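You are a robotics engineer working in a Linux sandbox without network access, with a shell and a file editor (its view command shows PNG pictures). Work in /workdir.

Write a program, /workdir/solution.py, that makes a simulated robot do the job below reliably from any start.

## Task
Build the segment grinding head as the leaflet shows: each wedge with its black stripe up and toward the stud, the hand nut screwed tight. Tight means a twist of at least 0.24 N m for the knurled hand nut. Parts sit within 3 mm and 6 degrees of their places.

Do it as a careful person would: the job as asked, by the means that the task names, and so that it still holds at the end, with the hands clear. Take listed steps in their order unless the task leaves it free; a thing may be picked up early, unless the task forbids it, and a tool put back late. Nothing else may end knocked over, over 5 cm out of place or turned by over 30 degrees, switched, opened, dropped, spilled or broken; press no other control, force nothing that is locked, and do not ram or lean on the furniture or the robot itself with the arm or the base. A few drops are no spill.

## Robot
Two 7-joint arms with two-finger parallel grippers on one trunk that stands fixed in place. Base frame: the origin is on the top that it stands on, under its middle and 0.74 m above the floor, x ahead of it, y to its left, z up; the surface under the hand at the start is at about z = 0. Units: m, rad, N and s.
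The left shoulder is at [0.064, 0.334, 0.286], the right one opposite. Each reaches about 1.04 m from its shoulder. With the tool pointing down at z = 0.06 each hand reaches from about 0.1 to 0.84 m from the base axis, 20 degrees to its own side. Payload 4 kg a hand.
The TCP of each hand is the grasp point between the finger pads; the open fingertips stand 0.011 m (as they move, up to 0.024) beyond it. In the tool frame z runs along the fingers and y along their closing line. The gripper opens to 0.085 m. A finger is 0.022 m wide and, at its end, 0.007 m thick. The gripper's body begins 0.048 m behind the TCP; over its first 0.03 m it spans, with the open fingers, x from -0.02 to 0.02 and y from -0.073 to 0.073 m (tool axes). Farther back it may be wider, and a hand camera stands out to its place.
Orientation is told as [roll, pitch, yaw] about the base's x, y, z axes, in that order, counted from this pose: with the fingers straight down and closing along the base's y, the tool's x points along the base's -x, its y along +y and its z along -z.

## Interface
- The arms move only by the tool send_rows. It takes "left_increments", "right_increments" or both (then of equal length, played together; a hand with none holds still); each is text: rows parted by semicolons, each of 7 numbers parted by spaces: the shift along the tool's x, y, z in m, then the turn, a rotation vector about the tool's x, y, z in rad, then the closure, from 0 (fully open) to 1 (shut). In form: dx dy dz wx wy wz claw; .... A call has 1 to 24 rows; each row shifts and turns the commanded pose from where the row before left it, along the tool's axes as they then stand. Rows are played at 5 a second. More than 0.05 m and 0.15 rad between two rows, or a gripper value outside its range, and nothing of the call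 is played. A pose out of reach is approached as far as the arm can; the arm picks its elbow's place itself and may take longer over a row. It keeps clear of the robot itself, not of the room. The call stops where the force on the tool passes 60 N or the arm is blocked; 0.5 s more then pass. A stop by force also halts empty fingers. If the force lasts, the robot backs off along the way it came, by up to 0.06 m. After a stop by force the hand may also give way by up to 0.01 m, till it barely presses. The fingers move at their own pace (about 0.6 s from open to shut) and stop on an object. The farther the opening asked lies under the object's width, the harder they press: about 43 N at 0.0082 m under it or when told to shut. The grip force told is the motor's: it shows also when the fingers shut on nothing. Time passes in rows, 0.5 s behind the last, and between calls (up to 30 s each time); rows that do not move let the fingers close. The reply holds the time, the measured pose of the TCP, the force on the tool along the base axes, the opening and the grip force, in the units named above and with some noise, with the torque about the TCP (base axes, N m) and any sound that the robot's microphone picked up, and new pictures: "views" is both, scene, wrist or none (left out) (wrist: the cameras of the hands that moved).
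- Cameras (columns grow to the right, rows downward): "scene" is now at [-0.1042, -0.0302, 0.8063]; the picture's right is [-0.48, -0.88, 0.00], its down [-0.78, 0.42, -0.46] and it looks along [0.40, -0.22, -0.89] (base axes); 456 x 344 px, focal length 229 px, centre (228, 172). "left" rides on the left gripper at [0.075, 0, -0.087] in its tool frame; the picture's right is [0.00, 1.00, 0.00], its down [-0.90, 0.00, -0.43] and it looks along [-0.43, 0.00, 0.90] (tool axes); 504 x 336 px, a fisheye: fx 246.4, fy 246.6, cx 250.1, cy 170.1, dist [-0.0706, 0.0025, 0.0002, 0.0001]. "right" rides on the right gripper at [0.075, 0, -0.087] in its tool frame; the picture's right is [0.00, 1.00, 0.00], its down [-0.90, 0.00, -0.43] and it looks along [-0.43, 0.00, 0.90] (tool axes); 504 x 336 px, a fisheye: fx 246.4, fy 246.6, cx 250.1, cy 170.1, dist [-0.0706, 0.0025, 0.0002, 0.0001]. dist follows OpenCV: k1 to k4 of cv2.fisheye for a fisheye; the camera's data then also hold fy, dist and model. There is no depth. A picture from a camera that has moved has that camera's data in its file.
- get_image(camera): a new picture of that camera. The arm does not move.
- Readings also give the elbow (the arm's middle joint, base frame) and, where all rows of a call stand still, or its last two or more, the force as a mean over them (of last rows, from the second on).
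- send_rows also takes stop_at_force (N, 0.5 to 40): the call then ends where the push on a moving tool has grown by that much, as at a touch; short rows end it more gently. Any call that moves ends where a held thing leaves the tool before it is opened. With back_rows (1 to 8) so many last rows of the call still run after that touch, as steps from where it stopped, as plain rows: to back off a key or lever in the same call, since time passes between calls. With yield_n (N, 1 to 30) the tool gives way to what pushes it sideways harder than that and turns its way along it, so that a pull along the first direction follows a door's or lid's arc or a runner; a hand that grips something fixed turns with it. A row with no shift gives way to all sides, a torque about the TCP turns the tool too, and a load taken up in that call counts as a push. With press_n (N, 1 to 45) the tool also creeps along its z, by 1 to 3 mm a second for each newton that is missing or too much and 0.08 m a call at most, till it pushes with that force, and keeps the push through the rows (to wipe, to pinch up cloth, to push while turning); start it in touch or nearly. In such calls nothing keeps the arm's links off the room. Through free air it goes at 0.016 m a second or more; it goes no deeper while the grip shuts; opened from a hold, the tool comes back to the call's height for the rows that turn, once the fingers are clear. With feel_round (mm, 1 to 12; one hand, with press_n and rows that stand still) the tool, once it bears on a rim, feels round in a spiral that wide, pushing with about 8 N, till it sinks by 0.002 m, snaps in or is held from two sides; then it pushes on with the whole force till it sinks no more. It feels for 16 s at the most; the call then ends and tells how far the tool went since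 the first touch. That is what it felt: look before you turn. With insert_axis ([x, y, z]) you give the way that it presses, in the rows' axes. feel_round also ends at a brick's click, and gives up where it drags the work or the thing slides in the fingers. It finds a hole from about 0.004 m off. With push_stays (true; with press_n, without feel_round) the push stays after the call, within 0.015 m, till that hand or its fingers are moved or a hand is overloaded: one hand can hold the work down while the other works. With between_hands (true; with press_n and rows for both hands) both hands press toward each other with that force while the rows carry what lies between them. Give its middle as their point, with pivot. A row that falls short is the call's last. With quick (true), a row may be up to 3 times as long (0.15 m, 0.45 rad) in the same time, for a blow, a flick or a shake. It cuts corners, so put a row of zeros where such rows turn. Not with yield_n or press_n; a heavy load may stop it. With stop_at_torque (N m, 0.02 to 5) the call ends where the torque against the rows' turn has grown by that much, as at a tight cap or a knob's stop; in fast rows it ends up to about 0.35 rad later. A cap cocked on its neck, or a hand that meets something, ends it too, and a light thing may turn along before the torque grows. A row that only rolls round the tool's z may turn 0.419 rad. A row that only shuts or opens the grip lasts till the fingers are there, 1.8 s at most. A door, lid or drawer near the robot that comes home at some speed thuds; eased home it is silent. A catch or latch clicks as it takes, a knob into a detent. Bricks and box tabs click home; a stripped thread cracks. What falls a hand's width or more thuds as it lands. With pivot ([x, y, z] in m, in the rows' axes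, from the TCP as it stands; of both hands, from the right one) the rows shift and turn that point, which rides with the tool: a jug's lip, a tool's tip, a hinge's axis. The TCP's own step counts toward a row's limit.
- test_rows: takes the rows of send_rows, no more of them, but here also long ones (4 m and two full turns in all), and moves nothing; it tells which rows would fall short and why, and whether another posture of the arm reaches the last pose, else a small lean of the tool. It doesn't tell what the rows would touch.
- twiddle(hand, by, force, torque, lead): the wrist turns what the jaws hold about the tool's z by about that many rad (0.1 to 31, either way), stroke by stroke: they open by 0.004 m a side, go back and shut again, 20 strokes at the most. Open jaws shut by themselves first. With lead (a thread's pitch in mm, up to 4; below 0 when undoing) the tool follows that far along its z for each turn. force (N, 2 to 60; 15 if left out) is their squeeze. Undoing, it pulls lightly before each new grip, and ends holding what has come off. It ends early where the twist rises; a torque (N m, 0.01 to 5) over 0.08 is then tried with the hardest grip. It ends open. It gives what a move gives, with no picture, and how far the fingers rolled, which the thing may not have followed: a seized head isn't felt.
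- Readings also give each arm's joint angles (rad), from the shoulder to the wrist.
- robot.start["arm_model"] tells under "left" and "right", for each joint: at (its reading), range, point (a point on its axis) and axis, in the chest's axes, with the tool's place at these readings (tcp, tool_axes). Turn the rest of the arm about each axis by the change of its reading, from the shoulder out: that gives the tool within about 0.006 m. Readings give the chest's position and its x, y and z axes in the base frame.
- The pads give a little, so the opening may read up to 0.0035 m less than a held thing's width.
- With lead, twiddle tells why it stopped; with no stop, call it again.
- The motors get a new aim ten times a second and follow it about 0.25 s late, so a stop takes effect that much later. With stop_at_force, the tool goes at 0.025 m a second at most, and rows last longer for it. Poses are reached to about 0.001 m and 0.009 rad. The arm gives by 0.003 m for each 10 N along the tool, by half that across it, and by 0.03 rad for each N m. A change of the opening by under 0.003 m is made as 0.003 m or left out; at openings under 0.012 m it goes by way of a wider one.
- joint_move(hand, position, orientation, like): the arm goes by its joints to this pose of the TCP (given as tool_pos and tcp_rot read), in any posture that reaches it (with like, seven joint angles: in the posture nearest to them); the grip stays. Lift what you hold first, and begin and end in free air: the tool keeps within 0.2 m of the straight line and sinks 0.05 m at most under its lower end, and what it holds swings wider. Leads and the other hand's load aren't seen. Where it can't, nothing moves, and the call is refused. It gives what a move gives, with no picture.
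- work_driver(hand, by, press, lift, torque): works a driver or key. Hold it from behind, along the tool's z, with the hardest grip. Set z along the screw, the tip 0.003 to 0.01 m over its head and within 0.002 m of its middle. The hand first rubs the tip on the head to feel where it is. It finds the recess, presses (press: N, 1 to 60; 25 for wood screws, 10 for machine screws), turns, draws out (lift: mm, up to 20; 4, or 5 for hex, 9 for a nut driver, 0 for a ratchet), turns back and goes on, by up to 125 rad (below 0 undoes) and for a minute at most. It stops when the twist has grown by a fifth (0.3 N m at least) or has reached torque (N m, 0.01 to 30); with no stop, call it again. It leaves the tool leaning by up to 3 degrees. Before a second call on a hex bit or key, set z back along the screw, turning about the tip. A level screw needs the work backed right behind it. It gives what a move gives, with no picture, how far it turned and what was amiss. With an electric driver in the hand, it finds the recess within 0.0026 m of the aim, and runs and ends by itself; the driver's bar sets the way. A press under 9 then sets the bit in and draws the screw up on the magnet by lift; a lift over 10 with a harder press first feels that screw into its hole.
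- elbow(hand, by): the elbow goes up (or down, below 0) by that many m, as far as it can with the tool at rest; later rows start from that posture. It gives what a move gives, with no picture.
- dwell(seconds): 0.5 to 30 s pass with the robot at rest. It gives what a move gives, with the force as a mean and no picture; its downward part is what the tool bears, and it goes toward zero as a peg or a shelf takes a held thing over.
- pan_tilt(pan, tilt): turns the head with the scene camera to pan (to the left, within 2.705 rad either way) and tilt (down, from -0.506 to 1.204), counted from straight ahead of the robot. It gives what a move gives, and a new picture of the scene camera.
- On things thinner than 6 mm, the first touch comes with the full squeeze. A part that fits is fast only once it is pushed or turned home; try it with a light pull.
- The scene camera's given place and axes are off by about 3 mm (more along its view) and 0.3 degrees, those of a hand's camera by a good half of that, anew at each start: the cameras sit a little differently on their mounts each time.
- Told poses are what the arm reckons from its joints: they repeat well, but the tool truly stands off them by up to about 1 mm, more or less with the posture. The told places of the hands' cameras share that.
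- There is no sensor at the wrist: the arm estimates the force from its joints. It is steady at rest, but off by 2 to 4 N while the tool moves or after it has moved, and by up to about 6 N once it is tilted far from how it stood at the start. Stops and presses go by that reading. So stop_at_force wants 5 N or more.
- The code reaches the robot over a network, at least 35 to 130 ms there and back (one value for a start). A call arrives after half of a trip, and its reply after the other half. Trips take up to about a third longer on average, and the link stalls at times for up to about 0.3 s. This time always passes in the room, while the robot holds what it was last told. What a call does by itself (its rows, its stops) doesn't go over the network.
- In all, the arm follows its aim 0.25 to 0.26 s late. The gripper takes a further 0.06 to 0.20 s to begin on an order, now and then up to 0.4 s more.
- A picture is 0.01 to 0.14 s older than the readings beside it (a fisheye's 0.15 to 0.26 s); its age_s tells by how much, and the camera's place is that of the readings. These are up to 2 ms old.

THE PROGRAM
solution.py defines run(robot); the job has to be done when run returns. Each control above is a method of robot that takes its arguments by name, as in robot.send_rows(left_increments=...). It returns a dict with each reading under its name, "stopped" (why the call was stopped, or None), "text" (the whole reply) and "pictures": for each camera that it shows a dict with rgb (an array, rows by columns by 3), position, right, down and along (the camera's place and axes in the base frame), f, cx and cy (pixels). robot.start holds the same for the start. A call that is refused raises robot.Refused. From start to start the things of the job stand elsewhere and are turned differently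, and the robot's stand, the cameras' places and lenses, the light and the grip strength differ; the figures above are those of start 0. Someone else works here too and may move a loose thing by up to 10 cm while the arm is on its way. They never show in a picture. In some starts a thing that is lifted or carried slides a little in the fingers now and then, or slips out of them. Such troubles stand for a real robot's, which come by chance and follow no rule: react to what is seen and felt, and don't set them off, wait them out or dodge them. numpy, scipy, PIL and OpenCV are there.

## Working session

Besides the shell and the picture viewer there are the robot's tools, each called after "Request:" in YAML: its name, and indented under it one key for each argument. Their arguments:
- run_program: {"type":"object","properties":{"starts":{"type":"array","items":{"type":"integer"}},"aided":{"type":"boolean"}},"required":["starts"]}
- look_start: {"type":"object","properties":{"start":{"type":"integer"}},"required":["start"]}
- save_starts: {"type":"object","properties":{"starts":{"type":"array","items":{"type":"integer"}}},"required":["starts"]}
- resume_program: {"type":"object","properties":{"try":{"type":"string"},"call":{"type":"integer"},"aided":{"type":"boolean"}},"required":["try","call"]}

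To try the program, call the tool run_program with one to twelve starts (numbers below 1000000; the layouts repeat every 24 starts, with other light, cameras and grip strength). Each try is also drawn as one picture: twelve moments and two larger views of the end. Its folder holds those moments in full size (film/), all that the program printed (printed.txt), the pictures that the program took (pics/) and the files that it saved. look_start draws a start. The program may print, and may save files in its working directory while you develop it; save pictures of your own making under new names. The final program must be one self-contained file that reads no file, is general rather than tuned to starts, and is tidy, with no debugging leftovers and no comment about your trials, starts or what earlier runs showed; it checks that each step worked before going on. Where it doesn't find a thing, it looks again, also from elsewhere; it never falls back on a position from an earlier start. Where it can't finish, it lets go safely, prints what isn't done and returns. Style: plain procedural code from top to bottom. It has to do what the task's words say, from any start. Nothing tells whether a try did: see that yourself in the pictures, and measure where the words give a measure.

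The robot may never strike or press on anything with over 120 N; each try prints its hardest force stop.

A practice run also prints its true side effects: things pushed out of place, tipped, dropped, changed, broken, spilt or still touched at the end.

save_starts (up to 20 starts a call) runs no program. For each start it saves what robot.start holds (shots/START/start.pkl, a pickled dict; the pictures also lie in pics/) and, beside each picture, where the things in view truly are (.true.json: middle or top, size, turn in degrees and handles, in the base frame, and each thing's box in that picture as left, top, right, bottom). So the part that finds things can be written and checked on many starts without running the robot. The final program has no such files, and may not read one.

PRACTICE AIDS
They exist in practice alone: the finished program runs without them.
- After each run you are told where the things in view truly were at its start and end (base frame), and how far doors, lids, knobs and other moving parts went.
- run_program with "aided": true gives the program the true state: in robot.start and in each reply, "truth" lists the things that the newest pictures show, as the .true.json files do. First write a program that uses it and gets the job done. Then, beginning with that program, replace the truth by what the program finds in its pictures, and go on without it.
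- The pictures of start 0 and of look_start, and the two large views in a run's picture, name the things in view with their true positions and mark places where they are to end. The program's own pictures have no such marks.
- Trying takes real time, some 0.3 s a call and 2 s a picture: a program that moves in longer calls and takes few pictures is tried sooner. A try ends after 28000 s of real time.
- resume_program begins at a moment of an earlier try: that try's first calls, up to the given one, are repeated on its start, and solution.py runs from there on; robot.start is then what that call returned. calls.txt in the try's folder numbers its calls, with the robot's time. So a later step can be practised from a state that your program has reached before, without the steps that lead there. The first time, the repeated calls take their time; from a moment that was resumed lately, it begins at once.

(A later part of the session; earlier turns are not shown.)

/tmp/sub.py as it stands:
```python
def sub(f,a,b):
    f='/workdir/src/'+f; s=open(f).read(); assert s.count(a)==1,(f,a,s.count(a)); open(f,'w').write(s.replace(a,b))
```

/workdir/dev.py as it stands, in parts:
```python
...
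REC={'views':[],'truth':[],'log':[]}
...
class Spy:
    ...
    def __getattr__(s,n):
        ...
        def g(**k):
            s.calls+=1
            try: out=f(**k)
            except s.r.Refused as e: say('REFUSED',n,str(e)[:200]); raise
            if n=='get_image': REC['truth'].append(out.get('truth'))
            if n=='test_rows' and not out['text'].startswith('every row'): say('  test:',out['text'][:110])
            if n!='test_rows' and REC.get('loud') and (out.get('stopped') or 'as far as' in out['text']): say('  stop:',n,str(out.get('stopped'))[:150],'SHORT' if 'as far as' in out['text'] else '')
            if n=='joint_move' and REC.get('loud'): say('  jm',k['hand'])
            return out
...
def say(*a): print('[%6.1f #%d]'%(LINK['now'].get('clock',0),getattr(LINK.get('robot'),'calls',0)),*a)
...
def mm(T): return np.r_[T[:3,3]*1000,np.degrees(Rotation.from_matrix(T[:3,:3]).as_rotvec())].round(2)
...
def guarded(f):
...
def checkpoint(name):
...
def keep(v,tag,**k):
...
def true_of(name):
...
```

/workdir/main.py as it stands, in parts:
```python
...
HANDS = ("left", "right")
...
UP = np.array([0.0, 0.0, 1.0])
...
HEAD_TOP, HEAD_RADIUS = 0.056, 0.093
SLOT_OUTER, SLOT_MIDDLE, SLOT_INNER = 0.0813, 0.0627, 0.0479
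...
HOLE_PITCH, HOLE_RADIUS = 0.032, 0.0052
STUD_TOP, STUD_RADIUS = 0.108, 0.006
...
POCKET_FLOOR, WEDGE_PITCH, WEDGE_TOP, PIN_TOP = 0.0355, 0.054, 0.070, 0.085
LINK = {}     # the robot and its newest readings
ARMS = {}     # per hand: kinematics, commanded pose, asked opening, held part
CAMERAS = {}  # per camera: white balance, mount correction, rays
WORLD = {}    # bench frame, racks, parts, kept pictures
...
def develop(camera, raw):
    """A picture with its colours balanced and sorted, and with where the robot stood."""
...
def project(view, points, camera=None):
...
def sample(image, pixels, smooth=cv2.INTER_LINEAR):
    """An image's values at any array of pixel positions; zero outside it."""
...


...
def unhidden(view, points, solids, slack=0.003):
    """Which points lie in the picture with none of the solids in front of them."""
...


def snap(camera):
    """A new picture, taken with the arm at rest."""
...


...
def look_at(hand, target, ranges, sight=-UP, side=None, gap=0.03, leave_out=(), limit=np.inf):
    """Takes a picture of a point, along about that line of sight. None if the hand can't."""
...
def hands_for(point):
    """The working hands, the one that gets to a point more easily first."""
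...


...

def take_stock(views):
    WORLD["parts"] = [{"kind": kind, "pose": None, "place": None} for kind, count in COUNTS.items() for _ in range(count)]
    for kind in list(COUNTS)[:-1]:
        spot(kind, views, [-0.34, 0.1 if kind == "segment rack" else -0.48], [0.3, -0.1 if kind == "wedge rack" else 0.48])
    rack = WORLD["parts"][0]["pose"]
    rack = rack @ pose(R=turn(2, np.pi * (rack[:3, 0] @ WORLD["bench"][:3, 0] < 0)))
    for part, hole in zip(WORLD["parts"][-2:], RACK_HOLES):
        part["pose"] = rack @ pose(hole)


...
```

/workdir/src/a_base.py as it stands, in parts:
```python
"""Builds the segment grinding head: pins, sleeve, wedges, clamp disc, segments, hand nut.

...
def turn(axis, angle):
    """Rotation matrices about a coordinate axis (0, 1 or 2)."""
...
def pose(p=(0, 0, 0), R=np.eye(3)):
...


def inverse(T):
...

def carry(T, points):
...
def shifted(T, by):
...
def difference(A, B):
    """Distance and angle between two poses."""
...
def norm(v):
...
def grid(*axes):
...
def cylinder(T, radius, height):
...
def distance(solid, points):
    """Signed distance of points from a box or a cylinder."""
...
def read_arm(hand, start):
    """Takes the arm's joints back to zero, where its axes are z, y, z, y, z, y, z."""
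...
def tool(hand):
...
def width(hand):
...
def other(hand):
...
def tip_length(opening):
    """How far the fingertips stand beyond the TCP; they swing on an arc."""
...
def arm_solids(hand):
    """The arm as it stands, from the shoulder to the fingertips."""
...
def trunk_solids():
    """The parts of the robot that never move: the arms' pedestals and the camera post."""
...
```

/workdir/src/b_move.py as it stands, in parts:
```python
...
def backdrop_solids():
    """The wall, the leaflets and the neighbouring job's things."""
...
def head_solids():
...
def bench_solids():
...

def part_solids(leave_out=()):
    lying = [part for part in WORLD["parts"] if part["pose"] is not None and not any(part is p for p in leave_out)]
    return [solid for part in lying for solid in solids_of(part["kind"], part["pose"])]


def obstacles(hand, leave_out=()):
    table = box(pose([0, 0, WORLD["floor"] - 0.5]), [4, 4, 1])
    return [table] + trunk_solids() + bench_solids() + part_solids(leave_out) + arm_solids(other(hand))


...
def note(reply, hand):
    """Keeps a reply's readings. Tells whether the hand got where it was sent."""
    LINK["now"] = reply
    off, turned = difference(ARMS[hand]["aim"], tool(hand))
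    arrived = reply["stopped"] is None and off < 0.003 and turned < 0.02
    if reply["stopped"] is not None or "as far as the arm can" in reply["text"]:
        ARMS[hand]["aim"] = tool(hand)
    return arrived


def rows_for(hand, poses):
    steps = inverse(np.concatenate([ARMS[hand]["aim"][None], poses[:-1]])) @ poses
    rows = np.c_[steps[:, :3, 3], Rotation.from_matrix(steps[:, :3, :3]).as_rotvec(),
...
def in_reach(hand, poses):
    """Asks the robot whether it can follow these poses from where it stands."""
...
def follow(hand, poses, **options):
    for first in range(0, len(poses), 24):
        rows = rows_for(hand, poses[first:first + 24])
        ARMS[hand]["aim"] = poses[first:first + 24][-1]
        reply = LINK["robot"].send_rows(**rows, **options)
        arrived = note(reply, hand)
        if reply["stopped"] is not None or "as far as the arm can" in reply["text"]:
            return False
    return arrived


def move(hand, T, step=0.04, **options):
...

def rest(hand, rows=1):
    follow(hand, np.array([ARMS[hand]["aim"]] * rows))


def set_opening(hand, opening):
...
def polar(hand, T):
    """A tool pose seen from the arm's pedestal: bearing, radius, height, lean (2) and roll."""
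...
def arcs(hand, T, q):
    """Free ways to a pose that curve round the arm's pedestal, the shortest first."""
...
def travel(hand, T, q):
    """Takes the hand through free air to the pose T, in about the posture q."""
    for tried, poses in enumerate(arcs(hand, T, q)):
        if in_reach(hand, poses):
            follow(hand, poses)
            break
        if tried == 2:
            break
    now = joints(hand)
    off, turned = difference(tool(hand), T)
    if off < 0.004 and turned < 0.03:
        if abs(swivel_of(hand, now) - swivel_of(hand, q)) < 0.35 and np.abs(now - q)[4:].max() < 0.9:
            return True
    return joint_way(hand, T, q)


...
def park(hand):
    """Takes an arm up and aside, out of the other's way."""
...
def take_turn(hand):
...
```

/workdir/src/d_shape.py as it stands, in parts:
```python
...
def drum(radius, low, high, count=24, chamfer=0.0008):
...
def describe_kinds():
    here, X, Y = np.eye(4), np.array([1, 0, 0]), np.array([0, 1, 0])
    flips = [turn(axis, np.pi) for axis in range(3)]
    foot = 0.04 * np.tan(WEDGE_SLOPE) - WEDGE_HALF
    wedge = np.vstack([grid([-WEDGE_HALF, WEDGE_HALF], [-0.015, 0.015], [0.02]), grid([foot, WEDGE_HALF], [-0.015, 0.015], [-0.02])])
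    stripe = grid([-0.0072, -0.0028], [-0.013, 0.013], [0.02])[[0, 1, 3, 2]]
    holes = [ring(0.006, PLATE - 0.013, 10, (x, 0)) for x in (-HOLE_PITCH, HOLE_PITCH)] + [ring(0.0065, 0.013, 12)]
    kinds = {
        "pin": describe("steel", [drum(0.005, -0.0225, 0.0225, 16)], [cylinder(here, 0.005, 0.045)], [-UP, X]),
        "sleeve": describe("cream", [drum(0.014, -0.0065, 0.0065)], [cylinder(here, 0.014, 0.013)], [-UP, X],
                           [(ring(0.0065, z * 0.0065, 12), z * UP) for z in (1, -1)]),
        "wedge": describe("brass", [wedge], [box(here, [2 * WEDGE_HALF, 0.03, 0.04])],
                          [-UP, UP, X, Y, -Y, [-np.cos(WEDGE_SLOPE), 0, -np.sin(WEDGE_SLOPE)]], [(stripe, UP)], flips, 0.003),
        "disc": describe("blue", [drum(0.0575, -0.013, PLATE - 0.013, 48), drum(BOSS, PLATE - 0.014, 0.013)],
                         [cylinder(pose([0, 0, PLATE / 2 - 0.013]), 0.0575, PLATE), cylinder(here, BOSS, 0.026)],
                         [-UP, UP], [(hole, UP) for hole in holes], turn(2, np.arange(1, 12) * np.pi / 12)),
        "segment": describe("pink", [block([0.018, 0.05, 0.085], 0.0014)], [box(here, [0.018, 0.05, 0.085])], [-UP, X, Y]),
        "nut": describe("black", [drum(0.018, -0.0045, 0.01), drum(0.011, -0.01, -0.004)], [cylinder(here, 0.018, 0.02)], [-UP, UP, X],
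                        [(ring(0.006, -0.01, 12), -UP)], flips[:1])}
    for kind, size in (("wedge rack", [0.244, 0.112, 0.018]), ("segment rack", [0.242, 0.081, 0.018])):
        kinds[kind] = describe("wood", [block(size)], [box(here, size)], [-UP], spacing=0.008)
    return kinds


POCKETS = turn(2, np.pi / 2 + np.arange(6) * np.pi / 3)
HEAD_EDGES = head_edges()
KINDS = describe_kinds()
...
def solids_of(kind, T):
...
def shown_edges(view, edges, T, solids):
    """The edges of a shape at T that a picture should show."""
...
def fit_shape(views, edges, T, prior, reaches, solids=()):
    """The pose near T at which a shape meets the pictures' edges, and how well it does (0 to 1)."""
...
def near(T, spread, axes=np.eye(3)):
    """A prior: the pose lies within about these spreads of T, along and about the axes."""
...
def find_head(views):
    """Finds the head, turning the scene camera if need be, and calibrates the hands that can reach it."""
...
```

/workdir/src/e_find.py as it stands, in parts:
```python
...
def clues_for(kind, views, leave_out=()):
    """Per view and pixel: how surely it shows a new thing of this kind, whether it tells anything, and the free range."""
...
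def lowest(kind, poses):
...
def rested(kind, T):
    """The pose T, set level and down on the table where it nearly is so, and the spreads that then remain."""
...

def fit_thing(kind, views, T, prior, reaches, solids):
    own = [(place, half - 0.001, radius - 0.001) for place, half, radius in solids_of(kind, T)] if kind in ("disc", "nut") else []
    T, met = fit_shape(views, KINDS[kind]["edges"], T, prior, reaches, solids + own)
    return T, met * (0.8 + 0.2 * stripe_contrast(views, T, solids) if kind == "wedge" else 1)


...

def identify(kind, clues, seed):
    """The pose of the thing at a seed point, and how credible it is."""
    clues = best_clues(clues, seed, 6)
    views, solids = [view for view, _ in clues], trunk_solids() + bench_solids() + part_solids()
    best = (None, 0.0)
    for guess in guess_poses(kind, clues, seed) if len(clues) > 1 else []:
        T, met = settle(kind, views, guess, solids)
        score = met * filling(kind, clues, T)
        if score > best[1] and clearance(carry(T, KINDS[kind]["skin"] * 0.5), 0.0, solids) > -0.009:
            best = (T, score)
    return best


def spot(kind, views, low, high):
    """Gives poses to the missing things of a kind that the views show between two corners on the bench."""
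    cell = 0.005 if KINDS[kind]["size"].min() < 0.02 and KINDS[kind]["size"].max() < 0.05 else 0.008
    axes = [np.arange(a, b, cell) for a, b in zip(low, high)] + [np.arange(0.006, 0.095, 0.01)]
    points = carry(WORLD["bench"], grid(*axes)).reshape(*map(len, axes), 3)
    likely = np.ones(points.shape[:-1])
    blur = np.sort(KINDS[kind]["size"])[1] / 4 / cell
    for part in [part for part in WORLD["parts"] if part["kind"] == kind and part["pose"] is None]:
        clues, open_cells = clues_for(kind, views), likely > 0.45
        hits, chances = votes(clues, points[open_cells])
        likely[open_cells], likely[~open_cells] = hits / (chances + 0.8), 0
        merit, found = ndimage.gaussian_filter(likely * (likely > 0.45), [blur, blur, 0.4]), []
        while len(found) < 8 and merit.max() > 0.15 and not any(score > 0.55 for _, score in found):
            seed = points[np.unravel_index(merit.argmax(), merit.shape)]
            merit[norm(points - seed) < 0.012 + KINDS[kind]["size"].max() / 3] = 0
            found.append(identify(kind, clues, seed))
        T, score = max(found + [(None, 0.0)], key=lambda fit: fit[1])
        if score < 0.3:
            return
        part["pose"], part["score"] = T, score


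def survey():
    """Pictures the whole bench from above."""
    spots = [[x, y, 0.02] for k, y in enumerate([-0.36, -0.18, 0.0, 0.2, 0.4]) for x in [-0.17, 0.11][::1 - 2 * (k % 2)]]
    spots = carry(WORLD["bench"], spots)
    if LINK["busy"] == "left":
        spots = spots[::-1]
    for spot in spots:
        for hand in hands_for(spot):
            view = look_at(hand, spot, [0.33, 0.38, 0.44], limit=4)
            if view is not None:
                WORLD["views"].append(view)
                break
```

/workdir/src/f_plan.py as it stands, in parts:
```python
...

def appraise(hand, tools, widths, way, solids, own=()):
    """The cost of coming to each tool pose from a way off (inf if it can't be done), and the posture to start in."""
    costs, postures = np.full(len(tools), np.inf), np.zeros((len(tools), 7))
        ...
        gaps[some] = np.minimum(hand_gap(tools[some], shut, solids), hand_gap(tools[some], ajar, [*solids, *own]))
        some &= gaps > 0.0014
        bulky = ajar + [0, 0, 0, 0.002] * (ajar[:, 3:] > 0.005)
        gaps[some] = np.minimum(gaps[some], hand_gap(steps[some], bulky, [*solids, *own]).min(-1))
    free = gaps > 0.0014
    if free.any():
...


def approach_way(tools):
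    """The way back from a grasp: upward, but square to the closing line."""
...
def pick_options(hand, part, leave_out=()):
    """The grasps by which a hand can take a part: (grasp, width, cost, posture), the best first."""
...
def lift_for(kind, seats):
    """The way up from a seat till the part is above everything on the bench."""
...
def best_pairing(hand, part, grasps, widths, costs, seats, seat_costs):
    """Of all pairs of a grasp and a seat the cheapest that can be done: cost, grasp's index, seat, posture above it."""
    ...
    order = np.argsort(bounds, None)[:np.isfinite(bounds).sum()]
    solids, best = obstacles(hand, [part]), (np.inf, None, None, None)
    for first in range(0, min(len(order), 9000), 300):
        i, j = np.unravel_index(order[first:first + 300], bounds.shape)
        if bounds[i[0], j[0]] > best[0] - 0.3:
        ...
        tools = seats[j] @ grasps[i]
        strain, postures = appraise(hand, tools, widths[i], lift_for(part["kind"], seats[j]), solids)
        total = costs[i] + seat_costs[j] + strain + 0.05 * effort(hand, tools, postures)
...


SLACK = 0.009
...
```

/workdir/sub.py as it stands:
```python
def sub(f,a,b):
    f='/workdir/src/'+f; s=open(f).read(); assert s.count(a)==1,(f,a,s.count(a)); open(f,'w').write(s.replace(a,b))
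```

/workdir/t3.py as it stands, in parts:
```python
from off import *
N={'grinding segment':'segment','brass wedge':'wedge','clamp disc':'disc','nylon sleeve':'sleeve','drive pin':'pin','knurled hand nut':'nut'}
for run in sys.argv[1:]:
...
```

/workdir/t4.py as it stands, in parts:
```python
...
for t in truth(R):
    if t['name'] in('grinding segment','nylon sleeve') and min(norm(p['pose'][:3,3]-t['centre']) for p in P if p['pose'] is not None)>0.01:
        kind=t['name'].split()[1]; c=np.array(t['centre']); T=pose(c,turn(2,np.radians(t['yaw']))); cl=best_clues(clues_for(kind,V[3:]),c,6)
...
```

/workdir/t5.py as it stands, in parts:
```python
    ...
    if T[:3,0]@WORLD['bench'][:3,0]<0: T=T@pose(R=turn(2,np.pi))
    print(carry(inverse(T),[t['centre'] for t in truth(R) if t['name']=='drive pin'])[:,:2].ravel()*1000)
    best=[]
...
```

```bash
cd /workdir; python - <<'E'
from sub import sub
sub('b_move.py','''    return [table] + trunk_solids() + bench_solids() + part_solids(leave_out) + arm_solids(other(hand))''',
'''    parked = [] if LINK["busy"] == other(hand) else arm_solids(other(hand))
    return [table] + trunk_solids() + bench_solids() + part_solids(leave_out) + parked''')
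sub('b_move.py','''        ARMS[hand]["aim"] = tool(hand)
    return arrived
''','''        ARMS[hand]["aim"] = tool(hand)
    if ARMS[hand]["part"] is not None and width(hand) < 0.004:
        forget(ARMS[hand]["part"], tool(hand)[:3, 3])
        ARMS[hand]["part"] = None
    return arrived
''')
sub('b_move.py','''        reply = LINK["robot"].send_rows(**rows, **options)
        arrived = note(reply, hand)
''','''        reply = LINK["robot"].send_rows(**rows, **options)
        arrived = note(reply, hand)
        if "left the tool" in (reply["stopped"] or ""):
            note(LINK["robot"].dwell(seconds=1.5), hand)
''')
sub('b_move.py','''def rest(hand, rows=1):
    follow(hand, np.array([ARMS[hand]["aim"]] * rows))
''','''def steer(hand, T, **options):
    """Moves to T, making up for how far the tool now stands off its aim."""
    lag = inverse(tool(hand)) @ ARMS[hand]["aim"]
    off, turned = difference(lag, np.eye(4))
    return move(hand, T @ lag if off < 0.003 and turned < 0.02 else T, **options)


def rest(hand, rows=1, **options):
    follow(hand, np.array([ARMS[hand]["aim"]] * rows), **options)
''')
sub('b_move.py','''def part_solids(leave_out=()):''','''def forget(part, point):
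    """Marks a part as missing; it was last known near the point."""
    part.update(pose=None, place=None, last=point * [1, 1, 0])


def part_solids(leave_out=()):''')
sub('b_move.py','''    for tried, poses in enumerate(arcs(hand, T, q)):
        if in_reach(hand, poses):
            follow(hand, poses)
            break
        if tried == 2:
            break
''','''    load = ARMS[hand]["part"]
    for tried, poses in enumerate(arcs(hand, T, q)):
        if in_reach(hand, poses):
            follow(hand, poses)
            break
        if tried == 2:
            break
    if ARMS[hand]["part"] is not load:
        return False
''')
sub('e_find.py','''    views, solids = [view for view, _ in clues], trunk_solids() + bench_solids() + part_solids()
''','''    views, solids = [view for view, _ in clues], trunk_solids() + bench_solids() + part_solids()
    massive = trunk_solids() + backdrop_solids() + part_solids() + [cylinder(WORLD["bench"], HEAD_RADIUS, 2 * POCKET_FLOOR)]
''')
sub('e_find.py','0.0, solids) > -0.009:','0.0, massive) > -0.009:')
sub('e_find.py','''    for part in [part for part in WORLD["parts"] if part["kind"] == kind and part["pose"] is None]:''','''    for part in missing(kind):''')
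sub('e_find.py','''        part["pose"], part["score"] = T, score
''','''        part.update(pose=T, sure=score > 0.4 and abs(lowest(kind, T)) < 1e-4 and rested(kind, T)[1][3] < 0.1, examined=False)
''')
s=open('src/e_find.py').read()
s=s[:s.index('def survey():')]
s+='''def survey(rows=(-0.17, 0.11), columns=(-0.36, -0.18, 0.0, 0.2, 0.4)):
    """Pictures the bench from above."""
    points = carry(WORLD["bench"], [[x, y, 0.02] for k, y in enumerate(columns) for x in rows[::1 - 2 * (k % 2)]])
    views = []
    for point in points[::-1] if LINK["busy"] == "left" else points:
        for hand in hands_for(point):
            view = look_at(hand, point, [0.33, 0.38, 0.44], limit=4)
            if view is not None:
                views.append(view)
                break
    return views


def look_round(point, ranges, count=3, leave_out=()):
    """Pictures of a point from several sides."""
    views = []
    for hand in hands_for(point):
        for R in turn(2, polar(hand, pose(point))[0] + np.pi / 2 + 2 * np.pi * np.arange(count) / count):
            view = look_at(hand, point, ranges, R @ [np.sin(0.4), 0, -np.cos(0.4)], leave_out=leave_out, limit=4.5)
            if view is not None and all(difference(view["told"], known["told"])[0] > 0.03 for known in views):
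                views.append(view)
        if len(views) > 1:
            break
    return views


# ---------------------------------------------------------------- keeping track of the parts

COUNTS = {"wedge rack": 1, "segment rack": 1, "disc": 1, "segment": 6, "wedge": 6, "sleeve": 1, "nut": 1, "pin": 2}
RACK_HOLES = np.array([[-0.08, -0.0364, 0.0195], [-0.02, -0.0364, 0.0195]])


def parts_of(kind):
    return [part for part in WORLD["parts"] if part["kind"] == kind]


def missing(kind):
    return [part for part in parts_of(kind) if part["pose"] is None]


def loose(kind):
    return [part for part in parts_of(kind) if part["pose"] is not None and part["place"] is None]


def spot_all(views):
    for kind in list(COUNTS)[:-1]:
        spot(kind, views, [-0.34, 0.1 if kind == "segment rack" else -0.48], [0.3, -0.1 if kind == "wedge rack" else 0.48])


def take_stock():
    """Finds the racks and all parts. The pins are first looked for in their holes in the wedges' rack."""
    WORLD["parts"] = [{"kind": kind, "pose": None, "place": None, "last": None, "sure": True, "examined": False, "failures": 0}
                      for kind, count in COUNTS.items() for _ in range(count)]
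    views = WORLD["views"] + survey()
    spot_all(views)
    if any(missing(kind) for kind in list(COUNTS)[:-1]):
        spot_all(views + survey((-0.27, -0.05, 0.16), (-0.42, -0.27, -0.09, 0.1, 0.3)))
    for rack in loose("wedge rack"):
        T = rack["pose"] @ pose(R=turn(2, np.pi * (rack["pose"][:3, 0] @ WORLD["bench"][:3, 0] < 0)))
        for part, hole in zip(parts_of("pin"), RACK_HOLES):
            part["pose"] = T @ pose(hole)
    WORLD["floor"] = 0


def search(kind, everywhere):
    """Looks for the missing parts of a kind round where they were last, and then, if asked, everywhere."""
    views = []
    for part in missing(kind):
        if part["pose"] is None and part["last"] is not None:
            point, part["last"] = part["last"], None
            views += look_round(point + 0.02 * UP, [0.26, 0.31, 0.38])
            middle = carry(inverse(WORLD["bench"]), point[None])[0, :2]
            spot(kind, views, middle - 0.2, middle + 0.2)
    for plan in ((), ((-0.32, -0.07, 0.18), (-0.55, -0.3, -0.09, 0.1, 0.3, 0.5))):
        if everywhere and missing(kind):
            views += survey(*plan)
            spot(kind, views, [-0.55, -0.75], [0.4, 0.7])


def examine(part):
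    """Looks at a part closely from three sides and finds its pose anew."""
    kind, point = part["kind"], part["pose"][:3, 3]
    views = look_round(point, [0.17, 0.21, 0.26, 0.32], leave_out=[part])
    forget(part, point)
    T, score = identify(kind, clues_for(kind, views), point)
    if score > 0.25:
        part.update(pose=T, sure=True, examined=True)


def colour_share(view, kind, poses, solids=()):
    """For poses of a part: the share of its skin that the picture can show, and of that the share in its colour."""
    points = carry(poses, KINDS[kind]["skin"] * (1 - 0.004 / KINDS[kind]["size"]))
    seen = unhidden(view, points, solids)
    shows = sample(view["colours"][KINDS[kind]["colour"]], project(view, points))
    return seen.mean(-1), ((shows * seen).sum(-1) + 0.5) / (seen.sum(-1) + 1)


def review(view):
    """Doubts the loose parts that a picture should show but doesn't."""
    for part in loose("wedge") + loose("segment") + loose("disc"):
        solids = trunk_solids() + bench_solids() + part_solids([part]) + view["arms"]
        seen, coloured = colour_share(view, part["kind"], part["pose"], solids)
        if seen > 0.8 and coloured < 0.2 and difference(part["pose"], view["told"])[0] < 0.3:
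            forget(part, part["pose"][:3, 3])


def confirm(part, view):
    """Refits a loose part in a close picture. Tells whether it lies where it was thought to."""
    kind, solids = part["kind"], trunk_solids() + bench_solids() + part_solids([part])
    start, spread = rested(kind, part["pose"])
    T, met = fit_thing(kind, [view], start, near(start, np.minimum(spread, [0.002, 0.002, 1e-4, 0.01, 0.01, 0.05])), [3, 2, 1.5], solids)
    if kind != "pin":
        met *= colour_share(view, kind, T, solids)[1]
    off, turned = difference(T, start)
    if met < (0.12 if part["examined"] else 0.25) or off > 0.004 or turned > 0.15:
        return False
    part["pose"] = T
    return True
'''
open('src/e_find.py','w').write(s)
sub('f_plan.py','def appraise(hand, tools, widths, way, solids, own=()):','def appraise(hand, tools, widths, way, solids, own=(), least=0.0014):')
sub('f_plan.py','some &= gaps > 0.0014','some &= gaps > least')
sub('f_plan.py','free = gaps > 0.0014','free = gaps > least')
sub('f_plan.py','''    solids, best = obstacles(hand, [part]), (np.inf, None, None, None)
    for first in range(0, min(len(order), 9000), 300):''','''    solids, best = obstacles(hand, [part]), (np.inf, None, None, None)
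    least = -0.001 if ARMS[hand]["part"] is part else 0.0014
    for first in range(0, min(len(order), 18000), 300):''')
sub('f_plan.py','lift_for(part["kind"], seats[j]), solids)','lift_for(part["kind"], seats[j]), solids, least=least)')
E
cat > src/g_job.py <<'E'


# ---------------------------------------------------------------- where parts can go

ORDER = ("pin", "sleeve", "wedge", "disc", "segment", "nut")
ENTRIES = {"pin": HEAD_TOP, "sleeve": STUD_TOP, "wedge": HEAD_TOP, "disc": STUD_TOP, "segment": HEAD_TOP, "nut": STUD_TOP}


def places_of(kind):
    """Where the parts of a kind belong, in the bench frame."""
    if kind == "pin":
        return pose([[0, y, PIN_TOP - 0.0225] for y in (-HOLE_PITCH, HOLE_PITCH)])
    if kind == "wedge":
        return pose(R=POCKETS) @ pose([WEDGE_PITCH, 0, WEDGE_TOP - 0.02])
    if kind == "segment":
        return pose(R=POCKETS) @ pose([(SLOT_OUTER + SLOT_MIDDLE) / 2, 0, POCKET_FLOOR + 0.0425])
    height = {"sleeve": HEAD_TOP + 0.0065, "disc": WEDGE_TOP + 0.013, "nut": WEDGE_TOP + 0.036}[kind]
    return pose([[0, 0, height]], POCKETS[0])


def symmetries_of(kind):
    """The turns that leave a part as it was."""
    steps = {"wedge": 1, "segment": 2, "disc": 2}.get(kind, 24)
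    flips = turn(0, np.array([0, np.pi] if kind in ("pin", "sleeve", "segment") else [0]))
    return pose(R=(turn(2, np.arange(steps) * 2 * np.pi / steps)[:, None] @ flips).reshape(-1, 3, 3))


def pedestal_range(points):
    """How far points lie from the pedestal of each working hand."""
    return np.array([norm(points[..., :2] - ARMS[hand]["shoulder"][:2]) for hand in WORLD["hands"]])


def head_seats(kind):
    """The poses that a part may have in a free place of the head, and their costs. Cramped places come first."""
    taken = [part["place"] for part in parts_of(kind)]
    seats = np.concatenate([T @ symmetries_of(kind) for k, T in enumerate(WORLD["bench"] @ places_of(kind)) if k not in taken])
    room = np.minimum(pedestal_range(seats[:, :3, 3]).min(0), 0.3)
    return seats, 12 * (room - room.min())


def table_seats(part):
    """Poses in which a part can be set down in a free spot, and their costs. Upright is best."""
    kind = part["kind"]
    points = carry(WORLD["bench"], grid(np.arange(-0.24, 0.13, 0.02), np.arange(-0.42, 0.43, 0.02), [0.01]))
    room = np.min([distance(solid, points) for solid in trunk_solids() + bench_solids() + part_solids([part])], 0)
    room -= KINDS[kind]["size"][:2].max() / 2
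    cramped = 40 * np.clip(0.07 - room, 0, 1) + 8 * np.clip(np.abs(pedestal_range(points) - 0.42) - 0.08, 0, 1).min(0)
    cramped = np.where(room > 0.02, cramped + norm(points - WORLD["bench"][:3, 3]), np.inf)
    spots = []
    while len(spots) < 5 and np.isfinite(cramped.min()):
        spots.append((points[cramped.argmin()], cramped.min()))
        cramped[norm(points - spots[-1][0]) < 0.1] = np.inf
    rests = KINDS[kind]["rests"][:None if kind in ("wedge", "nut") else 1]
    R = (turn(2, np.arange(8) * np.pi / 4)[:, None, None] @ rests[:, None] @ symmetries_of(kind)[:, :3, :3]).reshape(-1, 3, 3)
    R = R[np.unique(R.reshape(-1, 9).round(3) + 0.0, axis=0, return_index=True)[1]]
    askew = 4 * (1 - R[:, 2, 2]) if len(rests) > 1 else np.zeros(len(R))
    upon = pose(-lowest(kind, pose(R=R))[:, None] * UP, R)
    return (np.concatenate([shifted(upon, point * [1, 1, 0]) for point, _ in spots]),
            np.concatenate([askew + cost for _, cost in spots]))


def coaxial(grasps):
    """Which grasps hold the nut so that a roll of the tool screws it on."""
    return (grasps[..., 2, 2] < -np.cos(0.06)) & (norm(carry(inverse(grasps), np.zeros((1, 3)))[..., 0, :2]) < 0.002)


def plan_for(part, to_head):
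    """The cheapest way to take a part to the head, or to a free spot on the table."""
    seats, seat_costs = head_seats(part["kind"]) if to_head else table_seats(part)
    best = {"cost": np.inf}
    for hand in hands_for(part["pose"][:3, 3]):
        options = pick_options(hand, part)
        if to_head and part["kind"] == "nut":
            options = [column[coaxial(options[0])] for column in options]
        grasps, widths, costs, postures = options
        for tried in part["tried"]:
            costs = costs + 1.5 * (difference(part["pose"] @ grasps, tried)[1] < 0.5)
        cost, i, _, _ = best_pairing(hand, part, grasps, widths, costs, seats, seat_costs)
        cost += 0.7 * (hand != LINK["busy"]) + 5 * (not to_head)
        if cost < best["cost"]:
            best = {"cost": cost, "hand": hand, "part": part, "to_head": to_head,
                    "grasp": grasps[i], "wide": widths[i], "posture": postures[i]}
        if best["cost"] < 3:
            break
    return best


def choose(kind):
    """What to move next: a part to the head, else to a better spot, else a part that is in the way."""
    def remote(part):
        return norm(part["pose"][:2, 3] - WORLD["bench"][:2, 3])

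    parts = sorted(loose(kind), key=remote)
    for some in ([part for part in parts if remote(part) < HEAD_RADIUS], parts):
        best = {"cost": np.inf}
        for to_head, enough in ((True, 3.2), (False, 9)):
            for part in some:
                if best["cost"] > enough:
                    best = min(best, plan_for(part, to_head), key=lambda plan: plan["cost"])
        if np.isfinite(best["cost"]):
            return best
    others = [part for name in ORDER if name != kind for part in loose(name)]
    gaps = [min([difference(part["pose"], stuck["pose"])[0] for stuck in parts], default=1) for part in others]
    for k in np.argsort(gaps)[:(np.array(gaps) < 0.17).sum()]:
        plan = plan_for(others[k], False)
        if np.isfinite(plan["cost"]):
            return plan
    return None


# ---------------------------------------------------------------- handling a part

def take(hand, part, grasp, wide, posture):
    """Picks a part up. Tells whether the hand holds it."""
    arm, kind = ARMS[hand], part["kind"]
    T = part["pose"] @ grasp
    way = approach_way(T)
    arm["opening"] = wide + SLACK
    part["tried"].append(T)
    if not travel(hand, shifted(T, way), posture):
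        return False
    view = snap(hand)
    review(view)
    if part["pose"] is None or not confirm(part, view):
        part.update(sure=False, tried=[])
        return False
    T = part["pose"] @ grasp
    move(hand, shifted(T, 0.8 * way))
    move(hand, T, stop_at_force=8)
    if 0.0008 < difference(tool(hand), T)[0] < 0.003 and LINK["now"]["stopped"] is None:
        steer(hand, T, stop_at_force=8)
    if difference(tool(hand), T)[0] < 0.0035:
        set_opening(hand, 0)
        if abs(width(hand) - wide) < 0.0035:
            off = inverse(tool(hand)) @ T
            grip = pose(off[:3, 3] * [1, 0, 1], turn(1, np.arctan2(off[0, 2], off[2, 2]))) @ inverse(grasp)
            lift = lift_for(kind, part["pose"])
            arm.update(part=part, grip=grip, wide=wide)
            part.update(pose=None, tried=[])
            move(hand, shifted(arm["aim"], lift))
            return arm["part"] is not None
        set_opening(hand, wide + SLACK)
    move(hand, shifted(T, way))
    part["sure"] = False
    return False


def edge_merit(view, edges, poses):
    """For each pose, how strongly the picture's colours change across a shape's edges (0 to 1)."""
    pixels = project(view, carry(poses, edges[:, :3]))
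    along = project(view, carry(poses, edges[:, :3] + 1e-4 * edges[:, 3:6])) - pixels
    normals = along[..., ::-1] * [1, -1] / (norm(along)[..., None] + 1e-12)
    change = norm(sample(view["rgb"], pixels + 1.2 * normals) - sample(view["rgb"], pixels - 1.2 * normals))
    clear = sample(view["clear"], pixels)
    return (clear * change / (change + 20)).sum(-1) / (clear.sum(-1) + 0.1 * len(edges))


def check_grip(hand, view):
    """Finds anew how the held part sits in the fingers. Tells whether it has slid."""
    arm, held = ARMS[hand], view["tool"]
    kind, T = arm["part"]["kind"], held @ arm["grip"]

    def fitted(start, spread):
        found, met = fit_thing(kind, [view], start, near(start, spread, held[:3, :3]), [2, 1.5, 1.5], [])
        return found, met * (1 if kind == "pin" else colour_share(view, kind, found)[1])

    still, met = fitted(T, [2e-4, 2e-4, 2e-4, 0.002, 0.002, 0.002])
    pad = pose([0, 0, tip_length(arm["wide"]) - 0.006])
    slides = grid(np.arange(-10, 10.5, 1) * 1e-3, [0], np.arange(-6, 13, 2) * 1e-3, np.arange(-0.6, 0.61, 0.06))
    poses = held @ pad @ pose(slides[:, :3], turn(1, slides[:, 3])) @ inverse(pad) @ arm["grip"]
    edges = shown_edges(view, KINDS[kind]["edges"], T, own_solids(kind, T))
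    merit = edge_merit(view, edges[::len(edges) // 120 + 1], poses) if len(edges) else np.zeros(len(poses))
    merit *= (1 if kind == "pin" else colour_share(view, kind, poses)[1]) * (1 - 0.1 * norm(slides / [0.01, 1, 0.01, 0.5]))
    fits = []
    for _ in range(5):
        best = merit.argmax()
        merit[norm((slides - slides[best]) / [0.002, 1, 0.004, 0.13]) < 1] = 0
        fits.append(fitted(poses[best], [0.002, 2e-4, 0.002, 0.002, 0.05, 0.002]))
    moved, better = max(fits, key=lambda fit: fit[1])
    off, turned = difference(moved, T)
    slid = better > met + 0.12 and (off > 0.0012 or turned > 0.035)
    arm["grip"] = inverse(held) @ (moved if slid else still)
    return slid


def bring(hand, seats, seat_costs):
    """Carries the held part to above the best of the seats. Gives that seat, or None."""
    arm = ARMS[hand]
    part = arm["part"]
    for _ in range(4):
        _, _, seat, posture = best_pairing(hand, part, inverse(arm["grip"])[None], np.array([arm["wide"]]), np.zeros(1), seats, seat_costs)
        if seat is None:
            return None
        arrived = travel(hand, shifted(seat @ inverse(arm["grip"]), lift_for(part["kind"], seat)), posture)
        view = snap(hand)
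        if arm["part"] is None:
            return None
        if not check_grip(hand, view) and arrived:
            return seat
        if not arrived:
            off, turned = difference(seats, seat)
            seat_costs = seat_costs + 2 * ((off < 0.01) & (turned < 0.6))
    return None


def let_go(hand):
    """Opens the fingers and draws the hand back. The part is taken to stay where it is."""
    arm = ARMS[hand]
    part, arm["part"] = arm["part"], None
    part.update(pose=tool(hand) @ arm["grip"], examined=False)
    set_opening(hand, arm["wide"] + SLACK)
    way = approach_way(arm["aim"])
    move(hand, shifted(arm["aim"], way * max(1, (0.14 - arm["aim"][2, 3]) / 0.07)))


def sink(hand, depth):
    """Lowers the held part by at most that much, till it bears on something."""
    aim = ARMS[hand]["aim"]
    depths = np.unique(np.minimum(np.r_[0.0015, 0.003, 0.0045, np.arange(0.008, depth + 0.004, 0.004)], depth))
    follow(hand, shifted(aim, -depths[:, None] * UP), stop_at_force=7)


def height_over(hand, seat):
    return (tool(hand) @ ARMS[hand]["grip"])[2, 3] - seat[2, 3]


def set_down(hand):
    """Stands the held part on a free spot of the table."""
    arm = ARMS[hand]
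    part = arm["part"]
    seat = bring(hand, *table_seats(part))
    if seat is None:
        return
    for height in (0.04, 0.015):
        move(hand, shifted(seat @ inverse(arm["grip"]), height * UP))
    view = snap(hand)
    if arm["part"] is not None and check_grip(hand, view):
        move(hand, shifted(seat @ inverse(arm["grip"]), 0.015 * UP), stop_at_force=8)
    if arm["part"] is not None:
        sink(hand, 0.019)
    if arm["part"] is not None:
        level = abs(height_over(hand, seat)) < 0.003
        let_go(hand)
        part.update(pose=rested(part["kind"], part["pose"])[0], sure=level)


def head_frame(hand, view):
    """The bench frame as it appears from where the hand now stands."""
    arm, bench = ARMS[hand], WORLD["bench"]
    solids = part_solids() + head_solids()[2:] + solids_of(arm["part"]["kind"], view["tool"] @ arm["grip"])
    T, met = fit_shape([view], HEAD_EDGES, bench, near(bench, [5e-4, 5e-4, 1.5e-4, 0.001, 0.001, 0.002]), [3, 2, 1.5, 1.5], solids)
    return T if met > 0.35 and difference(T, bench)[0] < 0.003 else bench


def feel_in(hand, width_mm, press=10):
    """Feels round for the opening under the held part, and pushes the part in."""
    rest(hand, 2, press_n=press, feel_round=width_mm, insert_axis=(-ARMS[hand]["aim"][2, :3]).tolist())


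def insert(hand, seat):
    """Lowers the held part into its seat on the head. Tells whether it got there; the fingers stay shut."""
    arm = ARMS[hand]
    kind, local = arm["part"]["kind"], inverse(WORLD["bench"]) @ seat
    entry = ENTRIES[kind] - lowest(kind, seat)
    depth = entry - 0.0005 if kind == "nut" else 0.0025
    shifts = {"wedge": pose([[-0.0012, 0, 0], [-0.0022, 0, 0]]), "disc": pose(R=turn(2, np.array([0.05, -0.05, 0.1, -0.1])))}
    bias = pose([-0.0005 * (kind == "wedge"), 0, 0])
    for attempt in range(4):
        move(hand, shifted(seat @ bias @ inverse(arm["grip"]), (entry + 0.008) * UP))
        view = snap(hand)
        if arm["part"] is None or check_grip(hand, view):
            return False
        seat = head_frame(hand, view) @ local
        for height in (0.0055, 0.0035, 0.0015):
            steer(hand, shifted(seat @ bias @ inverse(arm["grip"]), (entry + height) * UP), stop_at_force=7)
        sink(hand, entry + 0.0055)
        if arm["part"] is not None and height_over(hand, seat) > entry - 0.004 and (attempt or kind == "nut"):
            feel_in(hand, 3 + attempt // 2 * 2)
        for shift in shifts.get(kind, pose([[0, 0, 0]])):
            height = height_over(hand, seat)
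            if arm["part"] is not None and depth < height < entry - 0.004:
                move(hand, shifted(seat @ shift @ inverse(arm["grip"]), (height + 0.002) * UP), step=0.002)
                sink(hand, height + 0.006)
        if arm["part"] is None or height_over(hand, seat) < depth:
            return arm["part"] is not None
        move(hand, shifted(arm["aim"], (entry + 0.008 - height_over(hand, seat)) * UP), step=0.01)
    return False


def tighten(hand):
    """Screws the nut down. Tells whether it was felt to be tight."""
    ARMS[hand]["part"] = None
    for _ in range(4):
        reply = LINK["robot"].twiddle(hand=hand, by=30, force=20, torque=0.4, lead=1.75)
        LINK["now"] = reply
        ARMS[hand].update(aim=tool(hand), opening=width(hand))
        print(reply["stopped"], {k: v for k, v in reply.items() if not k.startswith(("left", "right", "pict", "text", "truth", "chest"))}, reply["text"][-500:])
        if reply["stopped"]:
            return True
    return False


def deliver(hand):
    """Puts the held part into a free place of the head and lets it go."""
    arm = ARMS[hand]
    part = arm["part"]
    kind = part["kind"]
    for _ in range(3):
        seat = bring(hand, *head_seats(kind))
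        if seat is None or kind == "nut" and not coaxial(inverse(arm["grip"])):
            return
        if insert(hand, seat):
            if kind == "nut":
                WORLD["tight"] = tighten(hand)
                arm["part"] = part
            let_go(hand)
            part.update(pose=seat, place=int(difference(WORLD["bench"] @ places_of(kind), seat)[0].argmin()))
            return
        if arm["part"] is None:
            return
        move(hand, shifted(arm["aim"], lift_for(kind, tool(hand) @ arm["grip"])))
        if arm["part"] is None:
            return


def drop_gently(hand):
    """Lowers the held part where it is, as far as it goes, and lets it go."""
    part = ARMS[hand]["part"]
    sink(hand, lowest(part["kind"], tool(hand) @ ARMS[hand]["grip"]) + 0.003)
    if ARMS[hand]["part"] is not None:
        let_go(hand)
        part["sure"] = False


# ---------------------------------------------------------------- the job

def inspect(kind):
    """Looks at the head from two sides. Parts of this kind that don't sit right count as loose again."""
    views = look_round(WORLD["bench"][:3, 3] + 0.07 * UP, [0.2, 0.24, 0.3], 2)
    for part in parts_of(kind):
        solids = head_solids()[:2] + part_solids([part])
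        T, met = fit_thing(kind, views, part["pose"], near(part["pose"], [0.002, 0.002, 0.002, 0.04, 0.04, 0.04]), [4, 3, 2, 1.5], solids)
        off, turned = difference(T, part["pose"])
        print("  inspect", kind, np.round([off * 1000, np.degrees(turned), met], 2), (T - part["pose"])[:3, 3].round(4) * 1000)
    return not loose(kind) and not missing(kind)


def fit_parts(kind):
    """Puts all parts of a kind into their places. Tells whether they are seen to sit there."""
    for _ in range(3 * COUNTS[kind] + 9):
        if not loose(kind) and not missing(kind) and inspect(kind):
            return True
        for name in ORDER:
            search(name, everywhere=name == kind and not loose(kind))
        for part in loose(kind):
            if not part["sure"]:
                examine(part)
        plan = choose(kind)
        if plan is None:
            if missing(kind) and any(part["last"] is not None for part in missing(kind)):
                continue
            return False
        hand = plan["hand"]
        take_turn(hand)
        if take(hand, plan["part"], plan["grasp"], plan["wide"], plan["posture"]):
            for way in (deliver, set_down, drop_gently)[not plan["to_head"]:]:
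                if ARMS[hand]["part"] is not None:
                    way(hand)
    return False


def wake(robot):
    for store in (LINK, ARMS, CAMERAS, WORLD):
        store.clear()
    LINK.update(robot=robot, now=robot.start, busy=None)
    WORLD.update(parts=[], views=[], floor=0.1, tight=False)
    for hand in HANDS:
        read_arm(hand, robot.start)
    return [develop(camera, robot.start["pictures"][camera]) for camera in ("scene", *HANDS)]


def run(robot):
    if not find_head(wake(robot)):
        print("Not done: the grinding head was not found, so no part is fitted.")
        return
    take_stock()
    for k, kind in enumerate(ORDER):
        if not fit_parts(kind):
            print("Not done:", ", ".join(ORDER[k:]))
            break
    park(LINK["busy"])
E
python - <<'E'
from sub import sub
sub('e_find.py','''def fit_thing(kind, views, T, prior, reaches, solids):
    own = [(place, half - 0.001, radius - 0.001) for place, half, radius in solids_of(kind, T)] if kind in ("disc", "nut") else []
    T, met = fit_shape(views, KINDS[kind]["edges"], T, prior, reaches, solids + own)''','''def own_solids(kind, T):
    """What of a stepped part can hide its own edges."""
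    return [(place, half - [0, 0, 0.001], radius - 0.001) for place, half, radius in solids_of(kind, T) if kind in ("disc", "nut")]


def fit_thing(kind, views, T, prior, reaches, solids):
    T, met = fit_shape(views, KINDS[kind]["edges"], T, prior, reaches, solids + own_solids(kind, T))''')
sub('e_find.py','"examined": False, "failures": 0}','"examined": False, "tried": []}')
sub('d_shape.py','drum(0.011, -0.01, -0.004)], [cylinder(here, 0.018, 0.02)]','drum(0.011, -0.01, -0.004)],\n                        [cylinder(pose([0, 0, 0.0028]), 0.018, 0.0145), cylinder(here, 0.011, 0.02)]')
E
./build.sh
cat > trace.py <<'E'
"logs what the program does, by wrapping its functions"
from dev import *
import dev
def wrap_fn(name,before=None,after=None):
    f=getattr(M,name)
    def g(*a,**k):
        b=before(*a,**k) if before else None
        r=f(*a,**k)
        if after: after(r,b,*a,**k)
        return r
    setattr(M,name,g)
def loc(T): return (inverse(WORLD['bench'])@T)
def where(T):
    L=loc(T); return '%s up %s'%((L[:3,3]*1000).round(1),L[:3,2].round(2))
NAMES=dict(pin='drive pin',sleeve='nylon sleeve',wedge='brass wedge',disc='clamp disc',segment='grinding segment',nut='xx')
def truth_near(kind,T):
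    c=[(norm(np.array(c)-T[:3,3]),c,y,t) for c,y,t in true_of(NAMES[kind])]
    if not c: return ''
    d,c,y,t=min(c,key=lambda x:x[0]); return 'TRUE off %s tilt %s (mine %.0f)'%(((np.array(c)-T[:3,3])*1000).round(1),t,np.degrees(np.arccos(min(1,abs(T[2,2])))))
FITS=[]
wrap_fn('fit_thing',None,lambda r,b,*a,**k:FITS.append(r[1]) or FITS.__delitem__(slice(0,-20)))
def a_choose(r,b,kind):
    if r is None: say('NO PLAN',kind,[where(p['pose']) for p in loose(kind)],len(missing(kind))); return
    T=r['part']['pose']@r['grasp']
    say('plan',r['part']['kind'],r['hand'],'head' if r['to_head'] else 'TABLE','cost %.1f'%r['cost'],where(r['part']['pose']),'w %.0f tilt %.0f'%(r['wide']*1000,np.degrees(np.arccos(-T[2,2]))))
wrap_fn('choose',None,a_choose)
def a_confirm(r,b,part,view):
    keep(view,'pick',kind=part['kind'],T=part['pose'])
    say('  confirm' if r else '  NOT CONFIRMED','%.2f'%FITS[-1],((part['pose']-b)[:3,3]*1000).round(1),truth_near(part['kind'],part['pose']))
wrap_fn('confirm',lambda part,view:part['pose'].copy(),a_confirm)
wrap_fn('take',None,lambda r,b,h,*a:r or say('  TAKE FAILED',width(h)))
def a_grip(r,b,h,view):
    arm=ARMS[h]; T=view['tool']@arm['grip']; kind=arm['part']['kind']; keep(view,'slid' if r else 'held',kind=kind,T=T,T0=view['tool']@b,wide=arm['wide'],true=true_of(NAMES[kind]))
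    d=arm['grip']@inverse(b)
    if r or REC.get('loud'): say('  SLID' if r else '  grip',((arm['grip']-b)[:3,3]*1000).round(1),mm(d)[4],'met %.2f / %.2f'%(FITS[-6],max(FITS[-5:])),truth_near(kind,T))
wrap_fn('check_grip',lambda h,v:ARMS[h]['grip'].copy(),a_grip)
SEAT=[None]
def a_frame(r,b,h,view): SEAT[0]=r@SEAT[1]; REC.get('loud') and say('  frame',mm(inverse(WORLD['bench'])@r)[:3])
wrap_fn('head_frame',None,a_frame)
def b_insert(h,seat): SEAT[:]=[seat,loc(seat)]
def a_insert(r,b,h,seat): r or say('  INSERT FAILED'); SEAT[0]=None
wrap_fn('insert',b_insert,a_insert)
def off_seat(h): return mm(inverse(SEAT[0])@tool(h)@ARMS[h]['grip'])[:3] if SEAT[0] is not None else ''
wrap_fn('sink',lambda h,d:off_seat(h),lambda r,b,h,d:say('  sink',b,'->',off_seat(h)))
wrap_fn('feel_in',None,lambda r,b,h,*a:say('  FELT',off_seat(h),LINK['now']['stopped'][:70] if LINK['now']['stopped'] else None))
wrap_fn('forget',lambda part,point:sys._getframe(2).f_code.co_name,lambda r,b,part,point:say('  FORGET',part['kind'],'by',b,(loc(pose(point))[:3,3]*1000).round()))
def a_identify(r,b,kind,clues,seed):
    if WORLD['floor']==0:
        say('  identify',kind,len(clues),'%.2f'%r[1],*((where(r[0]),truth_near(kind,r[0])) if r[0] is not None else ()))
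        if r[0] is not None:
            for v,_ in clues[:3]: keep(v,'identify',kind=kind,T=r[0])
wrap_fn('identify',None,a_identify)
wrap_fn('survey',lambda *a:say('survey'))
wrap_fn('take_stock',None,lambda r,b:say('stock',{k:(len(missing(k)),sum(not p['sure'] for p in parts_of(k))) for k in COUNTS if missing(k) or not all(p['sure'] for p in parts_of(k))},WORLD['hands']))
wrap_fn('set_down',lambda h:say('  set down'))
wrap_fn('drop_gently',lambda h:say('  DROP GENTLY'))
wrap_fn('travel',None,lambda r,b,h,*a:r or say('  travel failed',h))
wrap_fn('park',None,lambda r,b,h:r or say('  PARK FAILED',h))
def b_fit(kind):
    if REC.get('ck'): checkpoint('%s_%s'%(REC['ck'],kind))
wrap_fn('fit_parts',b_fit)
def go_on(first):
    for kind in ORDER[ORDER.index(first):]:
        if not M.fit_parts(kind): print('Not done',kind); break
    M.park(LINK['busy'])
E
mv trace.py tr.py
cat > solution.py <<'E'
import sys; sys.path.insert(0,'/workdir')
from tr import *
REC['loud']=True; REC['ck']='a'
run=guarded(M.run)
E
sed -i "s/and (out.get('stopped') or 'as far as' in out\['text'\]): say/and (out.get('stopped') and 'as much as was asked' not in out['stopped'] or 'as far as the arm' in out['text']): say/" dev.py
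python -c "import solution"
```

```text
(no output)
```

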